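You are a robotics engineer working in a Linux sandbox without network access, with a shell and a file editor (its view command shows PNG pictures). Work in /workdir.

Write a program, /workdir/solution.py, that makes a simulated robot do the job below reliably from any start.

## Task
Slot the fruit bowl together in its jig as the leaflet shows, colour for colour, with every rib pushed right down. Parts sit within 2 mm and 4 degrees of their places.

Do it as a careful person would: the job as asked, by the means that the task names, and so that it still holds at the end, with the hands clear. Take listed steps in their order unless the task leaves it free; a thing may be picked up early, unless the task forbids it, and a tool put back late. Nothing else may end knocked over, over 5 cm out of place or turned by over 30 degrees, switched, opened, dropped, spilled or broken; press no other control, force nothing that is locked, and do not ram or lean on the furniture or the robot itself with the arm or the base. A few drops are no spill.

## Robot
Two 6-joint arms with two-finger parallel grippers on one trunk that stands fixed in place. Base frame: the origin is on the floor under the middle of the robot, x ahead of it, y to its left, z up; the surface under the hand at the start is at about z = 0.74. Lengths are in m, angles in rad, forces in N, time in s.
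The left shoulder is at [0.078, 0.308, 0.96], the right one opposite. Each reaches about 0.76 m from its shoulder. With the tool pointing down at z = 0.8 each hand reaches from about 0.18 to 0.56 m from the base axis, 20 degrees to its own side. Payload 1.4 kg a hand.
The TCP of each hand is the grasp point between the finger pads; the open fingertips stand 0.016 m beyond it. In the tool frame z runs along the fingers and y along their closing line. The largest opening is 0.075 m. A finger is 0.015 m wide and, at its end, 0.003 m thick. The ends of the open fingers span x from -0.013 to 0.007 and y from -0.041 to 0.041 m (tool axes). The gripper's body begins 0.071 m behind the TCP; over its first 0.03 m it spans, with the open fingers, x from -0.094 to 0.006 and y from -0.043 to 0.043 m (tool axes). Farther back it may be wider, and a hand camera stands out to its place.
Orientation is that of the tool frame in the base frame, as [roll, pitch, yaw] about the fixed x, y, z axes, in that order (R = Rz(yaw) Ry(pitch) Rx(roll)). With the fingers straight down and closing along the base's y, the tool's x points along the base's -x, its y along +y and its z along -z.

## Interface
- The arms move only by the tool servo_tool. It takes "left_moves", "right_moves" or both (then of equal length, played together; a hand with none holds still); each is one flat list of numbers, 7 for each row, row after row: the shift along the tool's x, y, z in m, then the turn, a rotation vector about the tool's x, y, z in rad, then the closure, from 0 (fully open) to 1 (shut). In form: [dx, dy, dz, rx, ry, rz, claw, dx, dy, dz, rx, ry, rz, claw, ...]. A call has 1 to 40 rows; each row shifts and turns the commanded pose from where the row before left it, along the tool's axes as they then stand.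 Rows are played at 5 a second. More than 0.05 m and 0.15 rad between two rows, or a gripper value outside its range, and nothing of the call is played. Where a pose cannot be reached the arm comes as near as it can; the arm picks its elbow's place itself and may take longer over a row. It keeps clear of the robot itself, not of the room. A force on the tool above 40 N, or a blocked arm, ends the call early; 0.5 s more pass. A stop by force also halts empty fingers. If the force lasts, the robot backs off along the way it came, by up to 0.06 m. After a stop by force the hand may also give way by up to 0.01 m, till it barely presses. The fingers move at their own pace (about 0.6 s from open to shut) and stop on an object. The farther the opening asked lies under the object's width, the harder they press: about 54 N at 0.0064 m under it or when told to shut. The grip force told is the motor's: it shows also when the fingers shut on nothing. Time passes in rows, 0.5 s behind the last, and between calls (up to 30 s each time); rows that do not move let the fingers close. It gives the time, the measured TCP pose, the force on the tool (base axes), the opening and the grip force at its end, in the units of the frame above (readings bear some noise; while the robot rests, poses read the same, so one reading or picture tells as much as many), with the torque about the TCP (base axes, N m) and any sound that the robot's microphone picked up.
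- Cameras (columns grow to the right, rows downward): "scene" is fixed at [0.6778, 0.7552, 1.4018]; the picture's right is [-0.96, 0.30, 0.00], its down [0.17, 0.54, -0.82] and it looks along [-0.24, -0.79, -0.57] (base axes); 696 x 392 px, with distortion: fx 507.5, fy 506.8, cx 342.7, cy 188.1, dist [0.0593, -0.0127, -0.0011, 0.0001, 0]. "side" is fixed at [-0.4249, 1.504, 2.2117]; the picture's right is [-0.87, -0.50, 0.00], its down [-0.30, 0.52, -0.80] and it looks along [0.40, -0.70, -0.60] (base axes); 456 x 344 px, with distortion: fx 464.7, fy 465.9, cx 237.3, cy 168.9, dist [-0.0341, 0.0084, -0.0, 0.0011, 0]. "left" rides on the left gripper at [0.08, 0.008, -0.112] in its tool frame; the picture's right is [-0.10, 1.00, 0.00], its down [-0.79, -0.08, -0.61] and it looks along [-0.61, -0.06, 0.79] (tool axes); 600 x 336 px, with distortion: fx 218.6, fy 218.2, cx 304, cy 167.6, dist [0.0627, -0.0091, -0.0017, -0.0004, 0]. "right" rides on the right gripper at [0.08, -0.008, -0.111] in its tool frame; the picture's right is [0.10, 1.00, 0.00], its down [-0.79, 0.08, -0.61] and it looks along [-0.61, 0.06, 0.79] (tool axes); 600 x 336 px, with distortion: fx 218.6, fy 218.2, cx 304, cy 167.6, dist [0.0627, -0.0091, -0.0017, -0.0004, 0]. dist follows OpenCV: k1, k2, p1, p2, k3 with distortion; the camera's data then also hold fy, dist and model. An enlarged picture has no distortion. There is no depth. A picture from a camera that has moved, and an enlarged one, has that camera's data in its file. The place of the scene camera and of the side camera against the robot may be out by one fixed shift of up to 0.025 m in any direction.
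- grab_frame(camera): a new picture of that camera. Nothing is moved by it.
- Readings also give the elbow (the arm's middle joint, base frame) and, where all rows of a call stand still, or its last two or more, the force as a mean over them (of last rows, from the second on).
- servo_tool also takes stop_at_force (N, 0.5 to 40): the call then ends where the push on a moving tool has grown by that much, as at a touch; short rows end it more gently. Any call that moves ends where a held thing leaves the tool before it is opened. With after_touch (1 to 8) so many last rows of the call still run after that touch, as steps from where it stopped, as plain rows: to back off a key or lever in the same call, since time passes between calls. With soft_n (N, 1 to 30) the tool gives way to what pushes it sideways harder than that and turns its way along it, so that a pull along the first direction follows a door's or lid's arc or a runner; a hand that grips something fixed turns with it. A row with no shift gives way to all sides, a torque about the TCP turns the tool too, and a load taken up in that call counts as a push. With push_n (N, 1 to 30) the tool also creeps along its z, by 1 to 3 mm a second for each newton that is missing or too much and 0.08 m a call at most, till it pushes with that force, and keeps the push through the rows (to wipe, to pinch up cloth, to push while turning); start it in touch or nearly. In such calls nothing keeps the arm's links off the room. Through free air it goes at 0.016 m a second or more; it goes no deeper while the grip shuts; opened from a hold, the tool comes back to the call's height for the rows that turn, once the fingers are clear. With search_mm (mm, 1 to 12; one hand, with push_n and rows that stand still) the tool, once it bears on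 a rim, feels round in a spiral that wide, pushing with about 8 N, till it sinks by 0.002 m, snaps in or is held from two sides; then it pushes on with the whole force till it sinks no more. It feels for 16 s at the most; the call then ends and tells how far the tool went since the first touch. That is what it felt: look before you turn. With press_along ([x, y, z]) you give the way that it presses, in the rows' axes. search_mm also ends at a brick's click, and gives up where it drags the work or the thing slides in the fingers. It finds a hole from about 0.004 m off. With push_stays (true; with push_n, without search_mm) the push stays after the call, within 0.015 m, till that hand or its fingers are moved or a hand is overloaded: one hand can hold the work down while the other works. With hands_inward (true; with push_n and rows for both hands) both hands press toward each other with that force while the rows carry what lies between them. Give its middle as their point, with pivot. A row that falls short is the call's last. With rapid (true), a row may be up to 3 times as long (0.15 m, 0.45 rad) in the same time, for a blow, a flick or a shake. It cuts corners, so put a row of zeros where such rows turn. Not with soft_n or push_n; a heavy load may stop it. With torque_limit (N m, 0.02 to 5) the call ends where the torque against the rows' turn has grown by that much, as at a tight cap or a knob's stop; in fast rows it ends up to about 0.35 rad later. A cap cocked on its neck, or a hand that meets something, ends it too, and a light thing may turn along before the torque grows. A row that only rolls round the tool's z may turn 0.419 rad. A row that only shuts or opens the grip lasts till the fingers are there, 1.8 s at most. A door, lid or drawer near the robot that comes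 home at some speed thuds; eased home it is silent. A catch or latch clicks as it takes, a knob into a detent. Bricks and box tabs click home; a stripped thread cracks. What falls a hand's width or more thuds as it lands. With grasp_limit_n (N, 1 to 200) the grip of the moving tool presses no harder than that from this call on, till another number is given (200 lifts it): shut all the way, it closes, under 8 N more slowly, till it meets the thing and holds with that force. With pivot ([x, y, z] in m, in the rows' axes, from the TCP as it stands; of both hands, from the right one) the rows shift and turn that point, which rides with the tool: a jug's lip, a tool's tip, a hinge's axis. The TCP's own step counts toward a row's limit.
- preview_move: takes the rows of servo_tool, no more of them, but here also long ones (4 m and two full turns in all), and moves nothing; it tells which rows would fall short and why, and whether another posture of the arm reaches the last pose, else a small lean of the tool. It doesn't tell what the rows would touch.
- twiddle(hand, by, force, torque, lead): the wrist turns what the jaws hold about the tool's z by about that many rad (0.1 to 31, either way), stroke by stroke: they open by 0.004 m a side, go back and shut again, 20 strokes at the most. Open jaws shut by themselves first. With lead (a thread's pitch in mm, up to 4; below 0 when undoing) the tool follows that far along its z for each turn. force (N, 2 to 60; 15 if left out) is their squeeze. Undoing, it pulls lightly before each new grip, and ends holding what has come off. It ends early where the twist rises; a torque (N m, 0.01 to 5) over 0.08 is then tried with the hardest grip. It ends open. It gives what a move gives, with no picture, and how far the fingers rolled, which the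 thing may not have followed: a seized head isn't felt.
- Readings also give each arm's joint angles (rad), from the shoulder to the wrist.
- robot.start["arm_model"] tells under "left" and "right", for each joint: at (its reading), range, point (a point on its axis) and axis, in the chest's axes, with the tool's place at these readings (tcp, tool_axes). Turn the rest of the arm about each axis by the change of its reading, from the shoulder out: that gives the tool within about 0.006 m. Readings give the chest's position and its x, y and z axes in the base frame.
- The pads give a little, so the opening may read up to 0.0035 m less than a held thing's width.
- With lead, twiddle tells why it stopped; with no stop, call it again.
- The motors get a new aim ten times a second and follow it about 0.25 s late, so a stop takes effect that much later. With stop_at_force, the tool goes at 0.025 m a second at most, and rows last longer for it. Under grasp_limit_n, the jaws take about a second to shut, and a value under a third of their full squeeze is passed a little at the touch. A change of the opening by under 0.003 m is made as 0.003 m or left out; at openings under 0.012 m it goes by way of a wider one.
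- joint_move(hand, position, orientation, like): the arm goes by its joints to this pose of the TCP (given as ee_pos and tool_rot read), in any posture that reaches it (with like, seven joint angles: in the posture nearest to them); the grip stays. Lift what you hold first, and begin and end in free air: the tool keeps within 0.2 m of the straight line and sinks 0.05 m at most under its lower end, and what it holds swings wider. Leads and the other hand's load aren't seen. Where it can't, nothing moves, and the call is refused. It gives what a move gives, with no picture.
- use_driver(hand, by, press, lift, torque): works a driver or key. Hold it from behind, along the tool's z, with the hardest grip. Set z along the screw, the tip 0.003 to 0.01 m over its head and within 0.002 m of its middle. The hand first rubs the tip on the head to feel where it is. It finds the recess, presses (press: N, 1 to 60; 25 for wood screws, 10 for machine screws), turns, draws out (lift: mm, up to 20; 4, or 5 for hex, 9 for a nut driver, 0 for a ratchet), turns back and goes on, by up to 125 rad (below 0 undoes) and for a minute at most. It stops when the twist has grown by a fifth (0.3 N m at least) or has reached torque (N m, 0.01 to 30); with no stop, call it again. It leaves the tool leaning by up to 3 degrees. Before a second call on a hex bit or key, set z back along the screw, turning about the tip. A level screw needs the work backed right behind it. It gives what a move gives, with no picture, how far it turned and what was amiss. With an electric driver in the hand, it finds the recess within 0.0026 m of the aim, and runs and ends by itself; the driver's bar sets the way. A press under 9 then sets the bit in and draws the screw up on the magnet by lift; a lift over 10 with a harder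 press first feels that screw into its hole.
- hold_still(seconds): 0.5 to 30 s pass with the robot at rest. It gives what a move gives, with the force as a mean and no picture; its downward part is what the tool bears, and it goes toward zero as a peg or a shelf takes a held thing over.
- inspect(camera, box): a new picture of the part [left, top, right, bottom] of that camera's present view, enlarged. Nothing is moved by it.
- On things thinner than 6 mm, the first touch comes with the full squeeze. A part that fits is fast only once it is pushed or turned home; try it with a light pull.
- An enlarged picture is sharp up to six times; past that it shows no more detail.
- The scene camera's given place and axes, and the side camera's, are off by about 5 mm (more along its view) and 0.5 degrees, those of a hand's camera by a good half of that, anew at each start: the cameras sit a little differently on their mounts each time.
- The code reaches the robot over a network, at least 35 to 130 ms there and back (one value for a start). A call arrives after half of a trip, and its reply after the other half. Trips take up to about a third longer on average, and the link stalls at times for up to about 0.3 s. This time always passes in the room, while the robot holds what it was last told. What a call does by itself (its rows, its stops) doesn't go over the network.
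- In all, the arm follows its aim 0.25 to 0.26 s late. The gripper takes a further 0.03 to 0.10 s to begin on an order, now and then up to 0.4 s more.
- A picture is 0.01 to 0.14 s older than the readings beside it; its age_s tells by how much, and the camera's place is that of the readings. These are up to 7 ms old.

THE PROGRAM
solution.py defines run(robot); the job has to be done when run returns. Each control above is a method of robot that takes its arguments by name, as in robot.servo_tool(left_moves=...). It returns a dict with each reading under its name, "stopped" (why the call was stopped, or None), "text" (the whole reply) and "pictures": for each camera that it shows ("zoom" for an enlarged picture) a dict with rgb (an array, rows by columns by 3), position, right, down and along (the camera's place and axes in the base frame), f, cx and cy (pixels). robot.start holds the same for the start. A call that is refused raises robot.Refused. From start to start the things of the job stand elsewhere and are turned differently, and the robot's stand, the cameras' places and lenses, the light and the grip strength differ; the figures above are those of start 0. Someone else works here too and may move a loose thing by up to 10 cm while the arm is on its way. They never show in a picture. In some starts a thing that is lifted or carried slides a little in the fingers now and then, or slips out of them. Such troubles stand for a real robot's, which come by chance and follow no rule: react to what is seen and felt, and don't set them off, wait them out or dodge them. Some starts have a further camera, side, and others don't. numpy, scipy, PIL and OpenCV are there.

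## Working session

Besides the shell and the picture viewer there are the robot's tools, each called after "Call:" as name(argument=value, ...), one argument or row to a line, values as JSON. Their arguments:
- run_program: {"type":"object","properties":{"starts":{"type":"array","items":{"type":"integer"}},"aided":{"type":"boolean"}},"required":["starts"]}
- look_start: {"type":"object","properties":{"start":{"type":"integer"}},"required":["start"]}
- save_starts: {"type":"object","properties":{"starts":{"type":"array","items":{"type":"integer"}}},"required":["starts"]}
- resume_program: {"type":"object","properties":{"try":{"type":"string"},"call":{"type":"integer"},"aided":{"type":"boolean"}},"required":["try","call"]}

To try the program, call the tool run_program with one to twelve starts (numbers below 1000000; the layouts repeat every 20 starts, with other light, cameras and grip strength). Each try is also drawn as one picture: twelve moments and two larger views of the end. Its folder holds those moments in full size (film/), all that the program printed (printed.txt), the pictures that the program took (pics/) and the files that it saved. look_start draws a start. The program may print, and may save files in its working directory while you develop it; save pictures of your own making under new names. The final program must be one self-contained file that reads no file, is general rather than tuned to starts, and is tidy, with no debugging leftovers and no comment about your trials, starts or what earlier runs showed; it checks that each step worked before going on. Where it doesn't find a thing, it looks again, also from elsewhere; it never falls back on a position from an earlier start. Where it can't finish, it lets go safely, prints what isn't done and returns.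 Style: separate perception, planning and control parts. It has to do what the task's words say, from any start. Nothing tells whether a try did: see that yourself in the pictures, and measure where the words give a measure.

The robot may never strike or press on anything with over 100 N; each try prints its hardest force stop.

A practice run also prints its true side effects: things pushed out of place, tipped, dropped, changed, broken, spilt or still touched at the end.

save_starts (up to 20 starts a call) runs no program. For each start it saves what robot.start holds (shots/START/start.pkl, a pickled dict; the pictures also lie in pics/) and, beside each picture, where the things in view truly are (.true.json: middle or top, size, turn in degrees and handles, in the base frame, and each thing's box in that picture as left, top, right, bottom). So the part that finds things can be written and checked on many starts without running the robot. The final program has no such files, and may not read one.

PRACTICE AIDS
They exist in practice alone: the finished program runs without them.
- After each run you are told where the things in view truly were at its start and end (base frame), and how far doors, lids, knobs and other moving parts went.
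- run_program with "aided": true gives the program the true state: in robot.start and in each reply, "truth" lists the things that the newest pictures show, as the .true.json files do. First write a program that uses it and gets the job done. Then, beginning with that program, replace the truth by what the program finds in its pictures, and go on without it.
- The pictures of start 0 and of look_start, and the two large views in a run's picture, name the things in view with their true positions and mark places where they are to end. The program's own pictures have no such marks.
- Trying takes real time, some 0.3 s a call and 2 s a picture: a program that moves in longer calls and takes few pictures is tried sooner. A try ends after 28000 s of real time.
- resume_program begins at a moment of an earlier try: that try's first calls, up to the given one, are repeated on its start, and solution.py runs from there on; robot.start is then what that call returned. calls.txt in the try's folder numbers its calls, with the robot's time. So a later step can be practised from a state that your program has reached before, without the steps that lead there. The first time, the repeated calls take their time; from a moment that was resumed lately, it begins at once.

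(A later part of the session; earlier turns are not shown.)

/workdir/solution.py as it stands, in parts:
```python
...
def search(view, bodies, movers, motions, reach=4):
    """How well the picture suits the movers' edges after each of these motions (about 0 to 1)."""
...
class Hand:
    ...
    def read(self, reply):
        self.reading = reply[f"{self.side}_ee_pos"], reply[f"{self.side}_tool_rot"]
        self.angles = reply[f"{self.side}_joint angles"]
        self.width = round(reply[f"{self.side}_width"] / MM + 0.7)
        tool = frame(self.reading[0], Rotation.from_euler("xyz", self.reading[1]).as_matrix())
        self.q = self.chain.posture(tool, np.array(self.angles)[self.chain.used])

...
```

View /workdir/runs/028_start217/film.png

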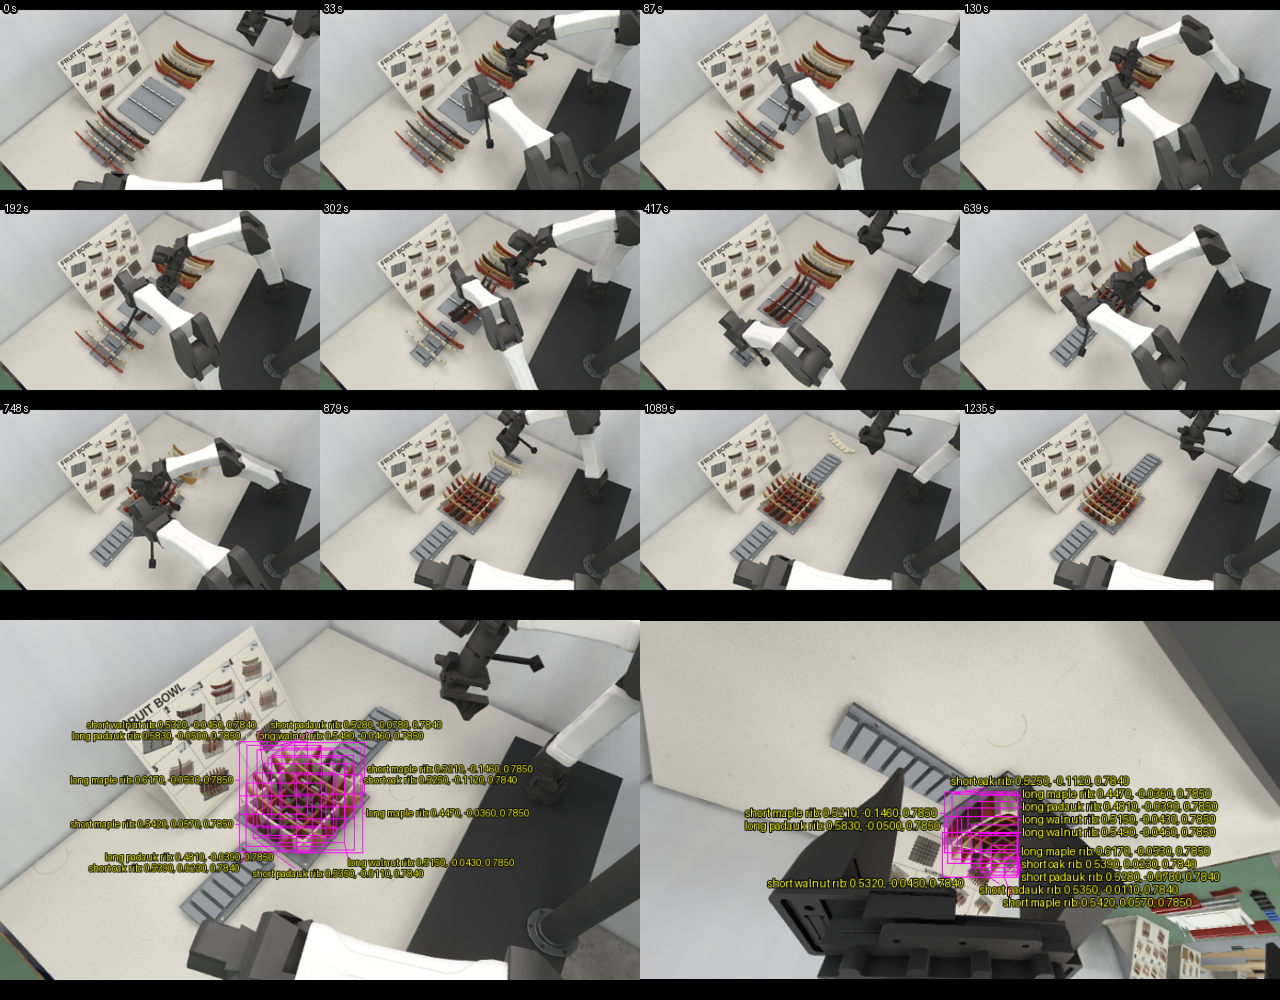

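Call:
run_program(
  starts=[224,225,226,227,228,229,230,231,232,233,246,251],
  aided=false,
)

```text
start 224: the program ran to its end; ended at 884 s after 694 calls; force stops 0; side effects: none; picture: runs/029_start224/film.png
truly, at the start (base frame, m): long maple rib middle [0.558, 0.203, 0.785], turned -6.0 degrees; long padauk rib middle [0.568, 0.298, 0.785], turned -6.0 degrees; long walnut rib middle [0.551, 0.139, 0.785], turned -6.0 degrees; long walnut rib middle [0.561, 0.235, 0.785], turned -6.0 degrees; long padauk rib middle [0.555, 0.171, 0.785], turned -6.0 degrees; long maple rib middle [0.565, 0.267, 0.785], turned -6.0 degrees; short maple rib middle [0.499, -0.356, 0.785], turned -6.0 degrees; short oak rib middle [0.509, -0.26, 0.784], turned -6.0 degrees; short padauk rib middle [0.493, -0.42, 0.784], turned -6.0 degrees; short walnut rib middle [0.506, -0.292, 0.784], turned -6.0 degrees; short padauk rib middle [0.513, -0.229, 0.784], turned -6.0 degrees; short oak rib middle [0.496, -0.388, 0.784], turned -6.0 degrees; short maple rib middle [0.503, -0.324, 0.785], turned -6.0 degrees
truly, at the end (base frame, m): long maple rib middle [0.617, -0.053, 0.785], turned -96.0 degrees; long padauk rib middle [0.481, -0.039, 0.785], turned -96.0 degrees; long walnut rib middle [0.515, -0.043, 0.785], turned -96.0 degrees; long walnut rib middle [0.549, -0.046, 0.785], turned -96.0 degrees; long padauk rib middle [0.583, -0.05, 0.785], turned -96.0 degrees; long maple rib middle [0.447, -0.036, 0.785], turned -96.0 degrees; short maple rib middle [0.521, -0.146, 0.785], turned -6.0 degrees; short oak rib middle [0.539, 0.023, 0.784], turned -6.0 degrees; short padauk rib middle [0.528, -0.079, 0.784], turned -6.0 degrees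; short walnut rib middle [0.532, -0.045, 0.784], turned -6.0 degrees; short padauk rib middle [0.535, -0.011, 0.784], turned -6.0 degrees; short oak rib middle [0.525, -0.112, 0.784], turned -6.0 degrees; short maple rib middle [0.542, 0.057, 0.785], turned -6.0 degrees
The bowl is together, with every rib right down.

start 225: the program ran to its end; ended at 1009 s after 817 calls; force stops 0; side effects: none; picture: runs/029_start225/film.png
truly, at the start (base frame, m): long maple rib middle [0.558, 0.203, 0.785], turned -6.0 degrees; long padauk rib middle [0.568, 0.298, 0.785], turned -6.0 degrees; long walnut rib middle [0.551, 0.139, 0.785], turned -6.0 degrees; long walnut rib middle [0.561, 0.235, 0.785], turned -6.0 degrees; long padauk rib middle [0.555, 0.171, 0.785], turned -6.0 degrees; long maple rib middle [0.565, 0.267, 0.785], turned -6.0 degrees; short maple rib middle [0.499, -0.356, 0.785], turned -6.0 degrees; short oak rib middle [0.509, -0.26, 0.784], turned -6.0 degrees; short padauk rib middle [0.493, -0.42, 0.784], turned -6.0 degrees; short walnut rib middle [0.506, -0.292, 0.784], turned -6.0 degrees; short padauk rib middle [0.513, -0.229, 0.784], turned -6.0 degrees; short oak rib middle [0.496, -0.388, 0.784], turned -6.0 degrees; short maple rib middle [0.503, -0.324, 0.785], turned -6.0 degrees
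truly, at the end (base frame, m): long maple rib middle [0.617, -0.053, 0.785], turned -96.0 degrees; long padauk rib middle [0.481, -0.039, 0.785], turned -96.0 degrees; long walnut rib middle [0.549, -0.046, 0.785], turned -96.0 degrees; long walnut rib middle [0.515, -0.043, 0.785], turned -96.0 degrees; long padauk rib middle [0.583, -0.05, 0.785], turned -96.0 degrees; long maple rib middle [0.447, -0.036, 0.785], turned -96.0 degrees; short maple rib middle [0.521, -0.146, 0.785], turned -6.0 degrees; short oak rib middle [0.539, 0.023, 0.784], turned -6.0 degrees; short padauk rib middle [0.528, -0.078, 0.784], turned -6.0 degrees; short walnut rib middle [0.532, -0.045, 0.784], turned -6.0 degrees; short padauk rib middle [0.535, -0.011, 0.784], turned -6.0 degrees; short oak rib middle [0.525, -0.112, 0.784], turned -6.0 degrees; short maple rib middle [0.542, 0.057, 0.785], turned 174.0 degrees
The bowl is together, with every rib right down.

start 226: the program ran to its end; ended at 1028 s after 786 calls; force stops 0; side effects: none; picture: runs/029_start226/film.png
truly, at the start (base frame, m): long maple rib middle [0.558, 0.103, 0.785], turned -6.0 degrees; long padauk rib middle [0.568, 0.198, 0.785], turned -6.0 degrees; long walnut rib middle [0.551, 0.039, 0.785], turned -6.0 degrees; long walnut rib middle [0.561, 0.135, 0.785], turned -6.0 degrees; long padauk rib middle [0.555, 0.071, 0.785], turned -6.0 degrees; long maple rib middle [0.565, 0.167, 0.785], turned -6.0 degrees; short maple rib middle [0.499, -0.456, 0.785], turned -6.0 degrees; short oak rib middle [0.509, -0.36, 0.784], turned -6.0 degrees; short padauk rib middle [0.493, -0.52, 0.784], turned -6.0 degrees; short walnut rib middle [0.506, -0.392, 0.784], turned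 -6.0 degrees; short padauk rib middle [0.513, -0.329, 0.784], turned -6.0 degrees; short oak rib middle [0.496, -0.488, 0.784], turned -6.0 degrees; short maple rib middle [0.503, -0.424, 0.785], turned -6.0 degrees; bow tie middle [0.384, 0.761, 0.748], turned -84.0 degrees
truly, at the end (base frame, m): long maple rib middle [0.616, -0.154, 0.785], turned -96.0 degrees; long padauk rib middle [0.481, -0.139, 0.785], turned -96.0 degrees; long walnut rib middle [0.549, -0.146, 0.785], turned 84.0 degrees; long walnut rib middle [0.515, -0.143, 0.785], turned -96.0 degrees; long padauk rib middle [0.582, -0.15, 0.785], turned -96.0 degrees; long maple rib middle [0.447, -0.136, 0.785], turned -96.0 degrees; short maple rib middle [0.521, -0.246, 0.785], turned -6.0 degrees; short oak rib middle [0.539, -0.077, 0.784], turned -6.0 degrees; short padauk rib middle [0.528, -0.178, 0.784], turned 174.0 degrees; short walnut rib middle [0.532, -0.145, 0.784], turned -6.0 degrees; short padauk rib middle [0.535, -0.111, 0.784], turned -6.0 degrees; short oak rib middle [0.525, -0.212, 0.784], turned -6.0 degrees; short maple rib middle [0.542, -0.043, 0.785], turned -6.0 degrees
Trying again: the long maple rib slid in the left hand.
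Trying again: the short padauk rib slipped out of the right hand.
The bowl is together, with every rib right down.

start 227: the program ran to its end; ended at 1243 s after 1096 calls; force stops 0; side effects: none; picture: runs/029_start227/film.png
truly, at the start (base frame, m): long maple rib middle [0.558, 0.203, 0.785], turned -6.0 degrees; long padauk rib middle [0.568, 0.298, 0.785], turned -6.0 degrees; long walnut rib middle [0.551, 0.139, 0.785], turned -6.0 degrees; long walnut rib middle [0.561, 0.235, 0.785], turned -6.0 degrees; long padauk rib middle [0.555, 0.171, 0.785], turned -6.0 degrees; long maple rib middle [0.565, 0.267, 0.785], turned -6.0 degrees; short maple rib middle [0.499, -0.356, 0.785], turned -6.0 degrees; short oak rib middle [0.509, -0.26, 0.784], turned -6.0 degrees; short padauk rib middle [0.493, -0.42, 0.784], turned -6.0 degrees; short walnut rib middle [0.506, -0.292, 0.784], turned -6.0 degrees; short padauk rib middle [0.513, -0.229, 0.784], turned -6.0 degrees; short oak rib middle [0.496, -0.388, 0.784], turned -6.0 degrees; short maple rib middle [0.503, -0.324, 0.785], turned -6.0 degrees
truly, at the end (base frame, m): long maple rib middle [0.617, -0.053, 0.785], turned -96.0 degrees; long padauk rib middle [0.481, -0.039, 0.785], turned -96.0 degrees; long walnut rib middle [0.549, -0.046, 0.785], turned -96.0 degrees; long walnut rib middle [0.515, -0.043, 0.785], turned -96.0 degrees; long padauk rib middle [0.583, -0.05, 0.785], turned -96.0 degrees; long maple rib middle [0.447, -0.036, 0.785], turned -96.0 degrees; short maple rib middle [0.521, -0.146, 0.785], turned -6.0 degrees; short oak rib middle [0.539, 0.023, 0.784], turned -6.0 degrees; short padauk rib middle [0.528, -0.078, 0.784], turned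 -6.0 degrees; short walnut rib middle [0.532, -0.045, 0.784], turned -6.0 degrees; short padauk rib middle [0.536, -0.011, 0.784], turned -6.0 degrees; short oak rib middle [0.525, -0.112, 0.784], turned -6.0 degrees; short maple rib middle [0.543, 0.057, 0.785], turned 174.0 degrees
Trying again: the long padauk rib does not go into its slots.
The bowl is together, with every rib right down.

start 228: the program ran to its end; ended at 977 s after 745 calls; force stops 0; side effects: none; picture: runs/029_start228/film.png
truly, at the start (base frame, m): long maple rib middle [0.558, 0.203, 0.785], turned -6.0 degrees; long padauk rib middle [0.568, 0.298, 0.785], turned -6.0 degrees; long walnut rib middle [0.551, 0.139, 0.785], turned -6.0 degrees; long walnut rib middle [0.561, 0.235, 0.785], turned -6.0 degrees; long padauk rib middle [0.555, 0.171, 0.785], turned -6.0 degrees; long maple rib middle [0.565, 0.267, 0.785], turned -6.0 degrees; short maple rib middle [0.499, -0.356, 0.785], turned -6.0 degrees; short oak rib middle [0.509, -0.26, 0.784], turned -6.0 degrees; short padauk rib middle [0.493, -0.42, 0.784], turned -6.0 degrees; short walnut rib middle [0.506, -0.292, 0.784], turned -6.0 degrees; short padauk rib middle [0.513, -0.229, 0.784], turned -6.0 degrees; short oak rib middle [0.496, -0.388, 0.784], turned -6.0 degrees; short maple rib middle [0.503, -0.324, 0.785], turned -6.0 degrees
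truly, at the end (base frame, m): long maple rib middle [0.616, -0.053, 0.785], turned -96.0 degrees; long padauk rib middle [0.481, -0.039, 0.785], turned -96.0 degrees; long walnut rib middle [0.549, -0.046, 0.785], turned -96.0 degrees; long walnut rib middle [0.515, -0.043, 0.785], turned -96.0 degrees; long padauk rib middle [0.583, -0.05, 0.785], turned -96.0 degrees; long maple rib middle [0.447, -0.036, 0.785], turned -96.0 degrees; short maple rib middle [0.521, -0.146, 0.785], turned -6.0 degrees; short oak rib middle [0.539, 0.023, 0.784], turned -6.0 degrees; short padauk rib middle [0.528, -0.079, 0.784], turned -6.0 degrees; short walnut rib middle [0.532, -0.045, 0.784], turned -6.0 degrees; short padauk rib middle [0.535, -0.011, 0.784], turned -6.0 degrees; short oak rib middle [0.525, -0.112, 0.784], turned -6.0 degrees; short maple rib middle [0.542, 0.057, 0.785], turned 174.0 degrees
The bowl is together, with every rib right down.

start 229: the program ran to its end; ended at 972 s after 768 calls; force stops 0; side effects: none; picture: runs/029_start229/film.png
truly, at the start (base frame, m): long maple rib middle [0.558, 0.203, 0.785], turned -6.0 degrees; long padauk rib middle [0.568, 0.298, 0.785], turned -6.0 degrees; long walnut rib middle [0.551, 0.139, 0.785], turned -6.0 degrees; long walnut rib middle [0.561, 0.235, 0.785], turned -6.0 degrees; long padauk rib middle [0.555, 0.171, 0.785], turned -6.0 degrees; long maple rib middle [0.565, 0.267, 0.785], turned -6.0 degrees; short maple rib middle [0.499, -0.356, 0.785], turned -6.0 degrees; short oak rib middle [0.509, -0.26, 0.784], turned -6.0 degrees; short padauk rib middle [0.493, -0.42, 0.784], turned -6.0 degrees; short walnut rib middle [0.506, -0.292, 0.784], turned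 -6.0 degrees; short padauk rib middle [0.513, -0.229, 0.784], turned -6.0 degrees; short oak rib middle [0.496, -0.388, 0.784], turned -6.0 degrees; short maple rib middle [0.503, -0.324, 0.785], turned -6.0 degrees
truly, at the end (base frame, m): long maple rib middle [0.616, -0.053, 0.785], turned -96.0 degrees; long padauk rib middle [0.481, -0.039, 0.785], turned -96.0 degrees; long walnut rib middle [0.549, -0.046, 0.785], turned -96.0 degrees; long walnut rib middle [0.515, -0.043, 0.785], turned -96.0 degrees; long padauk rib middle [0.583, -0.05, 0.785], turned -96.0 degrees; long maple rib middle [0.447, -0.035, 0.785], turned -96.0 degrees; short maple rib middle [0.522, -0.146, 0.785], turned -6.0 degrees; short oak rib middle [0.539, 0.023, 0.784], turned -6.0 degrees; short padauk rib middle [0.528, -0.078, 0.784], turned -6.0 degrees; short walnut rib middle [0.532, -0.045, 0.784], turned -6.0 degrees; short padauk rib middle [0.535, -0.011, 0.784], turned -6.0 degrees; short oak rib middle [0.525, -0.112, 0.784], turned -6.0 degrees; short maple rib middle [0.542, 0.057, 0.785], turned 174.0 degrees
Trying again: the long padauk rib slid in the left hand.
The bowl is together, with every rib right down.

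start 230: the program ran to its end; ended at 938 s after 720 calls; force stops 0; side effects: none; picture: runs/029_start230/film.png
truly, at the start (base frame, m): long maple rib middle [0.558, 0.203, 0.785], turned -6.0 degrees; long padauk rib middle [0.568, 0.298, 0.785], turned -6.0 degrees; long walnut rib middle [0.551, 0.139, 0.785], turned -6.0 degrees; long walnut rib middle [0.561, 0.235, 0.785], turned -6.0 degrees; long padauk rib middle [0.555, 0.171, 0.785], turned -6.0 degrees; long maple rib middle [0.565, 0.267, 0.785], turned -6.0 degrees; short maple rib middle [0.499, -0.356, 0.785], turned -6.0 degrees; short oak rib middle [0.509, -0.26, 0.784], turned -6.0 degrees; short padauk rib middle [0.493, -0.42, 0.784], turned -6.0 degrees; short walnut rib middle [0.506, -0.292, 0.784], turned -6.0 degrees; short padauk rib middle [0.513, -0.229, 0.784], turned -6.0 degrees; short oak rib middle [0.496, -0.388, 0.784], turned -6.0 degrees; short maple rib middle [0.503, -0.324, 0.785], turned -6.0 degrees
truly, at the end (base frame, m): long maple rib middle [0.616, -0.053, 0.785], turned -96.0 degrees; long padauk rib middle [0.481, -0.039, 0.785], turned -96.0 degrees; long walnut rib middle [0.515, -0.043, 0.785], turned -96.0 degrees; long walnut rib middle [0.549, -0.046, 0.785], turned -96.0 degrees; long padauk rib middle [0.583, -0.05, 0.785], turned -96.0 degrees; long maple rib middle [0.447, -0.035, 0.785], turned -96.0 degrees; short maple rib middle [0.521, -0.146, 0.785], turned -6.0 degrees; short oak rib middle [0.539, 0.023, 0.784], turned -6.0 degrees; short padauk rib middle [0.528, -0.078, 0.784], turned -6.0 degrees; short walnut rib middle [0.532, -0.045, 0.784], turned -6.0 degrees; short padauk rib middle [0.535, -0.011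, 0.784], turned -6.0 degrees; short oak rib middle [0.525, -0.112, 0.784], turned -6.0 degrees; short maple rib middle [0.543, 0.057, 0.785], turned 174.0 degrees
The bowl is together, with every rib right down.

start 231: the program ran to its end; ended at 962 s after 739 calls; force stops 0; side effects: none; picture: runs/029_start231/film.png
truly, at the start (base frame, m): long maple rib middle [0.558, 0.103, 0.785], turned -6.0 degrees; long padauk rib middle [0.568, 0.198, 0.785], turned -6.0 degrees; long walnut rib middle [0.551, 0.039, 0.785], turned -6.0 degrees; long walnut rib middle [0.561, 0.135, 0.785], turned -6.0 degrees; long padauk rib middle [0.555, 0.071, 0.785], turned -6.0 degrees; long maple rib middle [0.565, 0.167, 0.785], turned -6.0 degrees; short maple rib middle [0.499, -0.456, 0.785], turned -6.0 degrees; short oak rib middle [0.509, -0.36, 0.784], turned -6.0 degrees; short padauk rib middle [0.493, -0.52, 0.784], turned -6.0 degrees; short walnut rib middle [0.506, -0.392, 0.784], turned -6.0 degrees; short padauk rib middle [0.513, -0.329, 0.784], turned -6.0 degrees; short oak rib middle [0.496, -0.488, 0.784], turned -6.0 degrees; short maple rib middle [0.503, -0.424, 0.785], turned -6.0 degrees; bow tie middle [0.384, 0.761, 0.748], turned -84.0 degrees
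truly, at the end (base frame, m): long maple rib middle [0.616, -0.153, 0.785], turned 84.0 degrees; long padauk rib middle [0.481, -0.139, 0.785], turned -96.0 degrees; long walnut rib middle [0.515, -0.143, 0.785], turned 84.0 degrees; long walnut rib middle [0.549, -0.146, 0.785], turned -96.0 degrees; long padauk rib middle [0.583, -0.15, 0.785], turned -96.0 degrees; long maple rib middle [0.447, -0.136, 0.785], turned -96.0 degrees; short maple rib middle [0.521, -0.246, 0.785], turned -6.0 degrees; short oak rib middle [0.539, -0.077, 0.784], turned -6.0 degrees; short padauk rib middle [0.528, -0.178, 0.784], turned -6.0 degrees; short walnut rib middle [0.532, -0.145, 0.784], turned -6.0 degrees; short padauk rib middle [0.535, -0.111, 0.784], turned -6.0 degrees; short oak rib middle [0.525, -0.212, 0.784], turned -6.0 degrees; short maple rib middle [0.542, -0.043, 0.785], turned -6.0 degrees
The bowl is together, with every rib right down.

start 232: the program ran to its end; ended at 912 s after 710 calls; force stops 0; side effects: none; picture: runs/029_start232/film.png
truly, at the start (base frame, m): long maple rib middle [0.558, 0.103, 0.785], turned -6.0 degrees; long padauk rib middle [0.568, 0.198, 0.785], turned -6.0 degrees; long walnut rib middle [0.551, 0.039, 0.785], turned -6.0 degrees; long walnut rib middle [0.561, 0.135, 0.785], turned -6.0 degrees; long padauk rib middle [0.555, 0.071, 0.785], turned -6.0 degrees; long maple rib middle [0.565, 0.167, 0.785], turned -6.0 degrees; short maple rib middle [0.499, -0.456, 0.785], turned -6.0 degrees; short oak rib middle [0.509, -0.36, 0.784], turned -6.0 degrees; short padauk rib middle [0.493, -0.52, 0.784], turned -6.0 degrees; short walnut rib middle [0.506, -0.392, 0.784], turned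 -6.0 degrees; short padauk rib middle [0.513, -0.329, 0.784], turned -6.0 degrees; short oak rib middle [0.496, -0.488, 0.784], turned -6.0 degrees; short maple rib middle [0.503, -0.424, 0.785], turned -6.0 degrees; bow tie middle [0.384, 0.761, 0.748], turned -84.0 degrees
truly, at the end (base frame, m): long maple rib middle [0.616, -0.154, 0.785], turned 84.0 degrees; long padauk rib middle [0.481, -0.139, 0.785], turned -96.0 degrees; long walnut rib middle [0.515, -0.143, 0.785], turned 84.0 degrees; long walnut rib middle [0.549, -0.146, 0.785], turned -96.0 degrees; long padauk rib middle [0.583, -0.15, 0.785], turned -96.0 degrees; long maple rib middle [0.447, -0.135, 0.785], turned -96.0 degrees; short maple rib middle [0.521, -0.246, 0.785], turned -6.0 degrees; short oak rib middle [0.539, -0.077, 0.784], turned -6.0 degrees; short padauk rib middle [0.528, -0.178, 0.784], turned -6.0 degrees; short walnut rib middle [0.532, -0.144, 0.784], turned -6.0 degrees; short padauk rib middle [0.535, -0.111, 0.784], turned -6.0 degrees; short oak rib middle [0.525, -0.212, 0.784], turned -6.0 degrees; short maple rib middle [0.543, -0.043, 0.785], turned -6.0 degrees
The bowl is together, with every rib right down.

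start 233: the program ran to its end; ended at 928 s after 692 calls; force stops 0; side effects: none; picture: runs/029_start233/film.png
truly, at the start (base frame, m): long maple rib middle [0.558, 0.153, 0.785], turned -6.0 degrees; long padauk rib middle [0.568, 0.248, 0.785], turned -6.0 degrees; long walnut rib middle [0.551, 0.089, 0.785], turned -6.0 degrees; long walnut rib middle [0.561, 0.185, 0.785], turned -6.0 degrees; long padauk rib middle [0.555, 0.121, 0.785], turned -6.0 degrees; long maple rib middle [0.565, 0.217, 0.785], turned -6.0 degrees; short maple rib middle [0.499, -0.406, 0.785], turned -6.0 degrees; short oak rib middle [0.509, -0.31, 0.784], turned -6.0 degrees; short padauk rib middle [0.493, -0.47, 0.784], turned -6.0 degrees; short walnut rib middle [0.506, -0.342, 0.784], turned -6.0 degrees; short padauk rib middle [0.513, -0.279, 0.784], turned -6.0 degrees; short oak rib middle [0.496, -0.438, 0.784], turned -6.0 degrees; short maple rib middle [0.503, -0.374, 0.785], turned -6.0 degrees
truly, at the end (base frame, m): long maple rib middle [0.616, -0.103, 0.785], turned -96.0 degrees; long padauk rib middle [0.481, -0.09, 0.785], turned -96.0 degrees; long walnut rib middle [0.549, -0.096, 0.785], turned 84.0 degrees; long walnut rib middle [0.515, -0.093, 0.785], turned -96.0 degrees; long padauk rib middle [0.582, -0.1, 0.785], turned -96.0 degrees; long maple rib middle [0.447, -0.086, 0.785], turned -96.0 degrees; short maple rib middle [0.521, -0.196, 0.785], turned -6.0 degrees; short oak rib middle [0.539, -0.027, 0.784], turned -6.0 degrees; short padauk rib middle [0.528, -0.128, 0.784], turned -6.0 degrees; short walnut rib middle [0.532, -0.095, 0.784], turned -6.0 degrees; short padauk rib middle [0.535, -0.061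, 0.784], turned -6.0 degrees; short oak rib middle [0.525, -0.162, 0.784], turned -6.0 degrees; short maple rib middle [0.542, 0.007, 0.785], turned -6.0 degrees
The bowl is together, with every rib right down.

start 246: the program ran to its end; ended at 943 s after 679 calls; force stops 0; side effects: none; picture: runs/029_start246/film.png
truly, at the start (base frame, m): long maple rib middle [0.558, 0.103, 0.785], turned -6.0 degrees; long padauk rib middle [0.568, 0.198, 0.785], turned -6.0 degrees; long walnut rib middle [0.551, 0.039, 0.785], turned -6.0 degrees; long walnut rib middle [0.561, 0.135, 0.785], turned -6.0 degrees; long padauk rib middle [0.555, 0.071, 0.785], turned -6.0 degrees; long maple rib middle [0.565, 0.167, 0.785], turned -6.0 degrees; short maple rib middle [0.499, -0.456, 0.785], turned -6.0 degrees; short oak rib middle [0.509, -0.36, 0.784], turned -6.0 degrees; short padauk rib middle [0.493, -0.52, 0.784], turned -6.0 degrees; short walnut rib middle [0.506, -0.392, 0.784], turned -6.0 degrees; short padauk rib middle [0.513, -0.329, 0.784], turned -6.0 degrees; short oak rib middle [0.496, -0.488, 0.784], turned -6.0 degrees; short maple rib middle [0.503, -0.424, 0.785], turned -6.0 degrees; bow tie middle [0.384, 0.761, 0.748], turned -84.0 degrees
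truly, at the end (base frame, m): long maple rib middle [0.616, -0.153, 0.785], turned 84.0 degrees; long padauk rib middle [0.481, -0.14, 0.785], turned -96.0 degrees; long walnut rib middle [0.515, -0.143, 0.785], turned 84.0 degrees; long walnut rib middle [0.549, -0.146, 0.785], turned -96.0 degrees; long padauk rib middle [0.583, -0.15, 0.785], turned -96.0 degrees; long maple rib middle [0.447, -0.136, 0.785], turned -96.0 degrees; short maple rib middle [0.521, -0.246, 0.785], turned -6.0 degrees; short oak rib middle [0.539, -0.077, 0.784], turned -6.0 degrees; short padauk rib middle [0.528, -0.178, 0.784], turned -6.0 degrees; short walnut rib middle [0.532, -0.145, 0.784], turned -6.0 degrees; short padauk rib middle [0.535, -0.111, 0.784], turned -6.0 degrees; short oak rib middle [0.525, -0.212, 0.784], turned -6.0 degrees; short maple rib middle [0.542, -0.043, 0.785], turned -6.0 degrees
The bowl is together, with every rib right down.

start 251: the program ran to its end; ended at 930 s after 702 calls; force stops 0; side effects: none; picture: runs/029_start251/film.png
truly, at the start (base frame, m): long maple rib middle [0.558, 0.103, 0.785], turned -6.0 degrees; long padauk rib middle [0.568, 0.198, 0.785], turned -6.0 degrees; long walnut rib middle [0.551, 0.039, 0.785], turned -6.0 degrees; long walnut rib middle [0.561, 0.135, 0.785], turned -6.0 degrees; long padauk rib middle [0.555, 0.071, 0.785], turned -6.0 degrees; long maple rib middle [0.565, 0.167, 0.785], turned -6.0 degrees; short maple rib middle [0.499, -0.456, 0.785], turned -6.0 degrees; short oak rib middle [0.509, -0.36, 0.784], turned -6.0 degrees; short padauk rib middle [0.493, -0.52, 0.784], turned -6.0 degrees; short walnut rib middle [0.506, -0.392, 0.784], turned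 -6.0 degrees; short padauk rib middle [0.513, -0.329, 0.784], turned -6.0 degrees; short oak rib middle [0.496, -0.488, 0.784], turned -6.0 degrees; short maple rib middle [0.503, -0.424, 0.785], turned -6.0 degrees; bow tie middle [0.384, 0.761, 0.748], turned -84.0 degrees
truly, at the end (base frame, m): long maple rib middle [0.616, -0.153, 0.785], turned 84.0 degrees; long padauk rib middle [0.481, -0.14, 0.785], turned -96.0 degrees; long walnut rib middle [0.549, -0.146, 0.785], turned 84.0 degrees; long walnut rib middle [0.515, -0.143, 0.785], turned -96.0 degrees; long padauk rib middle [0.583, -0.15, 0.785], turned -96.0 degrees; long maple rib middle [0.448, -0.136, 0.785], turned -96.0 degrees; short maple rib middle [0.522, -0.246, 0.785], turned -6.0 degrees; short oak rib middle [0.539, -0.077, 0.784], turned -6.0 degrees; short padauk rib middle [0.528, -0.179, 0.784], turned -6.0 degrees; short walnut rib middle [0.532, -0.145, 0.784], turned -6.0 degrees; short padauk rib middle [0.535, -0.111, 0.784], turned -6.0 degrees; short oak rib middle [0.525, -0.212, 0.784], turned -6.0 degrees; short maple rib middle [0.543, -0.043, 0.785], turned -6.0 degrees
The bowl is together, with every rib right down.
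```

```bash
cd /workdir && cmp solution.py runs/029_start227/solution.py && echo "same file as tried" && python3 - <<'E'
import ast,re,collections
src=open('solution.py').read(); t=ast.parse(src)
loads=collections.Counter()
for n in ast.walk(t):
    if isinstance(n,ast.Name) and isinstance(n.ctx,ast.Load): loads[n.id]+=1
    if isinstance(n,ast.Attribute) and isinstance(n.ctx,ast.Load): loads[n.attr]+=1
un=set()
for n in ast.walk(t):
    if isinstance(n,(ast.FunctionDef,ast.ClassDef)) and not loads[n.name] and not n.name.startswith('__'): un.add(n.name)
    if isinstance(n,ast.Name) and isinstance(n.ctx,ast.Store) and not loads[n.id]: un.add(n.id)
    if isinstance(n,ast.Attribute) and isinstance(n.ctx,ast.Store) and not loads[n.attr]: un.add(n.attr)
print('never read:',un)
for f in ast.walk(t):
    if isinstance(f,ast.FunctionDef):
        st={n.id for n in ast.walk(f) if isinstance(n,ast.Name) and isinstance(n.ctx,ast.Store)}|{a.arg for a in f.args.args}
        ld={n.id for n in ast.walk(f) if isinstance(n,ast.Name) and isinstance(n.ctx,ast.Load)}
        if st-ld-{'_','self'}: print(f.name,st-ld-{'_','self'})
print([l.strip() for l in src.splitlines() if re.search(r'print\(|truth|pickle|imwrite|\bopen\(|TODO',l)])
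E
grep -c "" solution.py; grep -h "Trying" runs/028_*/printed.txt runs/029_*/printed.txt | sort | uniq -c; for k in "slipped out" "slid in" "does not go" "no hold"; do echo "$k: $(grep -l "$k" runs/028_*/printed.txt runs/029_*/printed.txt | wc -l) tries"; done
```

```text
same file as tried
never read: {'_'}
['print(f"Trying again: {trouble}.")', 'print("The bowl is together, with every rib right down.")', 'print(f"The bowl is not finished: {trouble}. {len(job.scene.seats)} of its {total} ribs are set in.")']
2246
      1 Trying again: no hold on the short maple rib led to its seat.
      1 Trying again: the long maple rib slid in the left hand.
      1 Trying again: the long padauk rib does not go into its slots.
      2 Trying again: the long padauk rib slid in the left hand.
      2 Trying again: the long padauk rib slipped out of the left hand.
      2 Trying again: the short maple rib slipped out of the right hand.
      2 Trying again: the short padauk rib slipped out of the right hand.
slipped out: 5 tries
slid in: 3 tries
does not go: 1 tries
no hold: 1 tries
```

View /workdir/runs/029_start227/film.png

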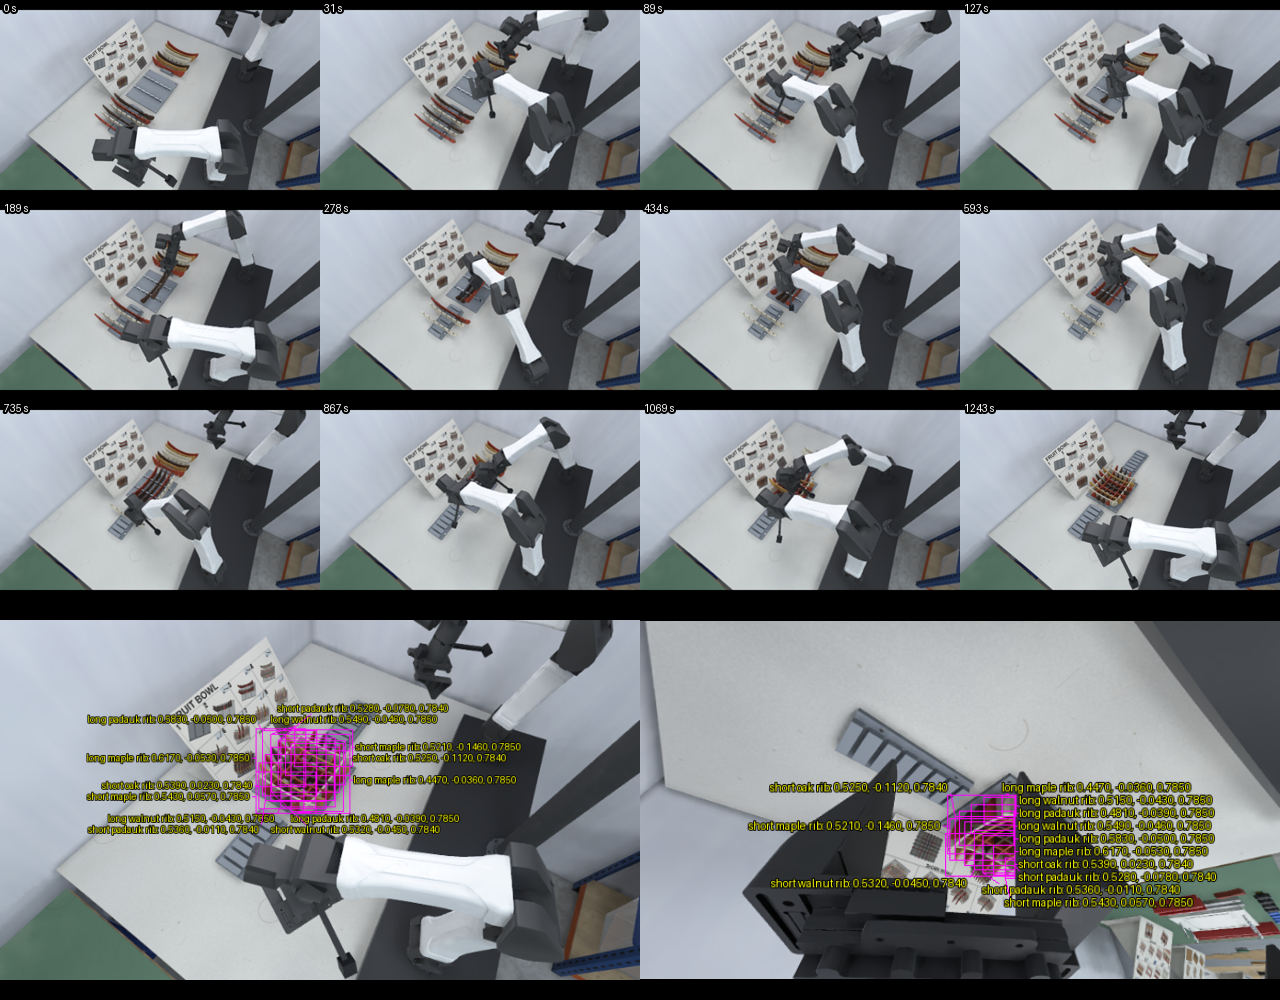

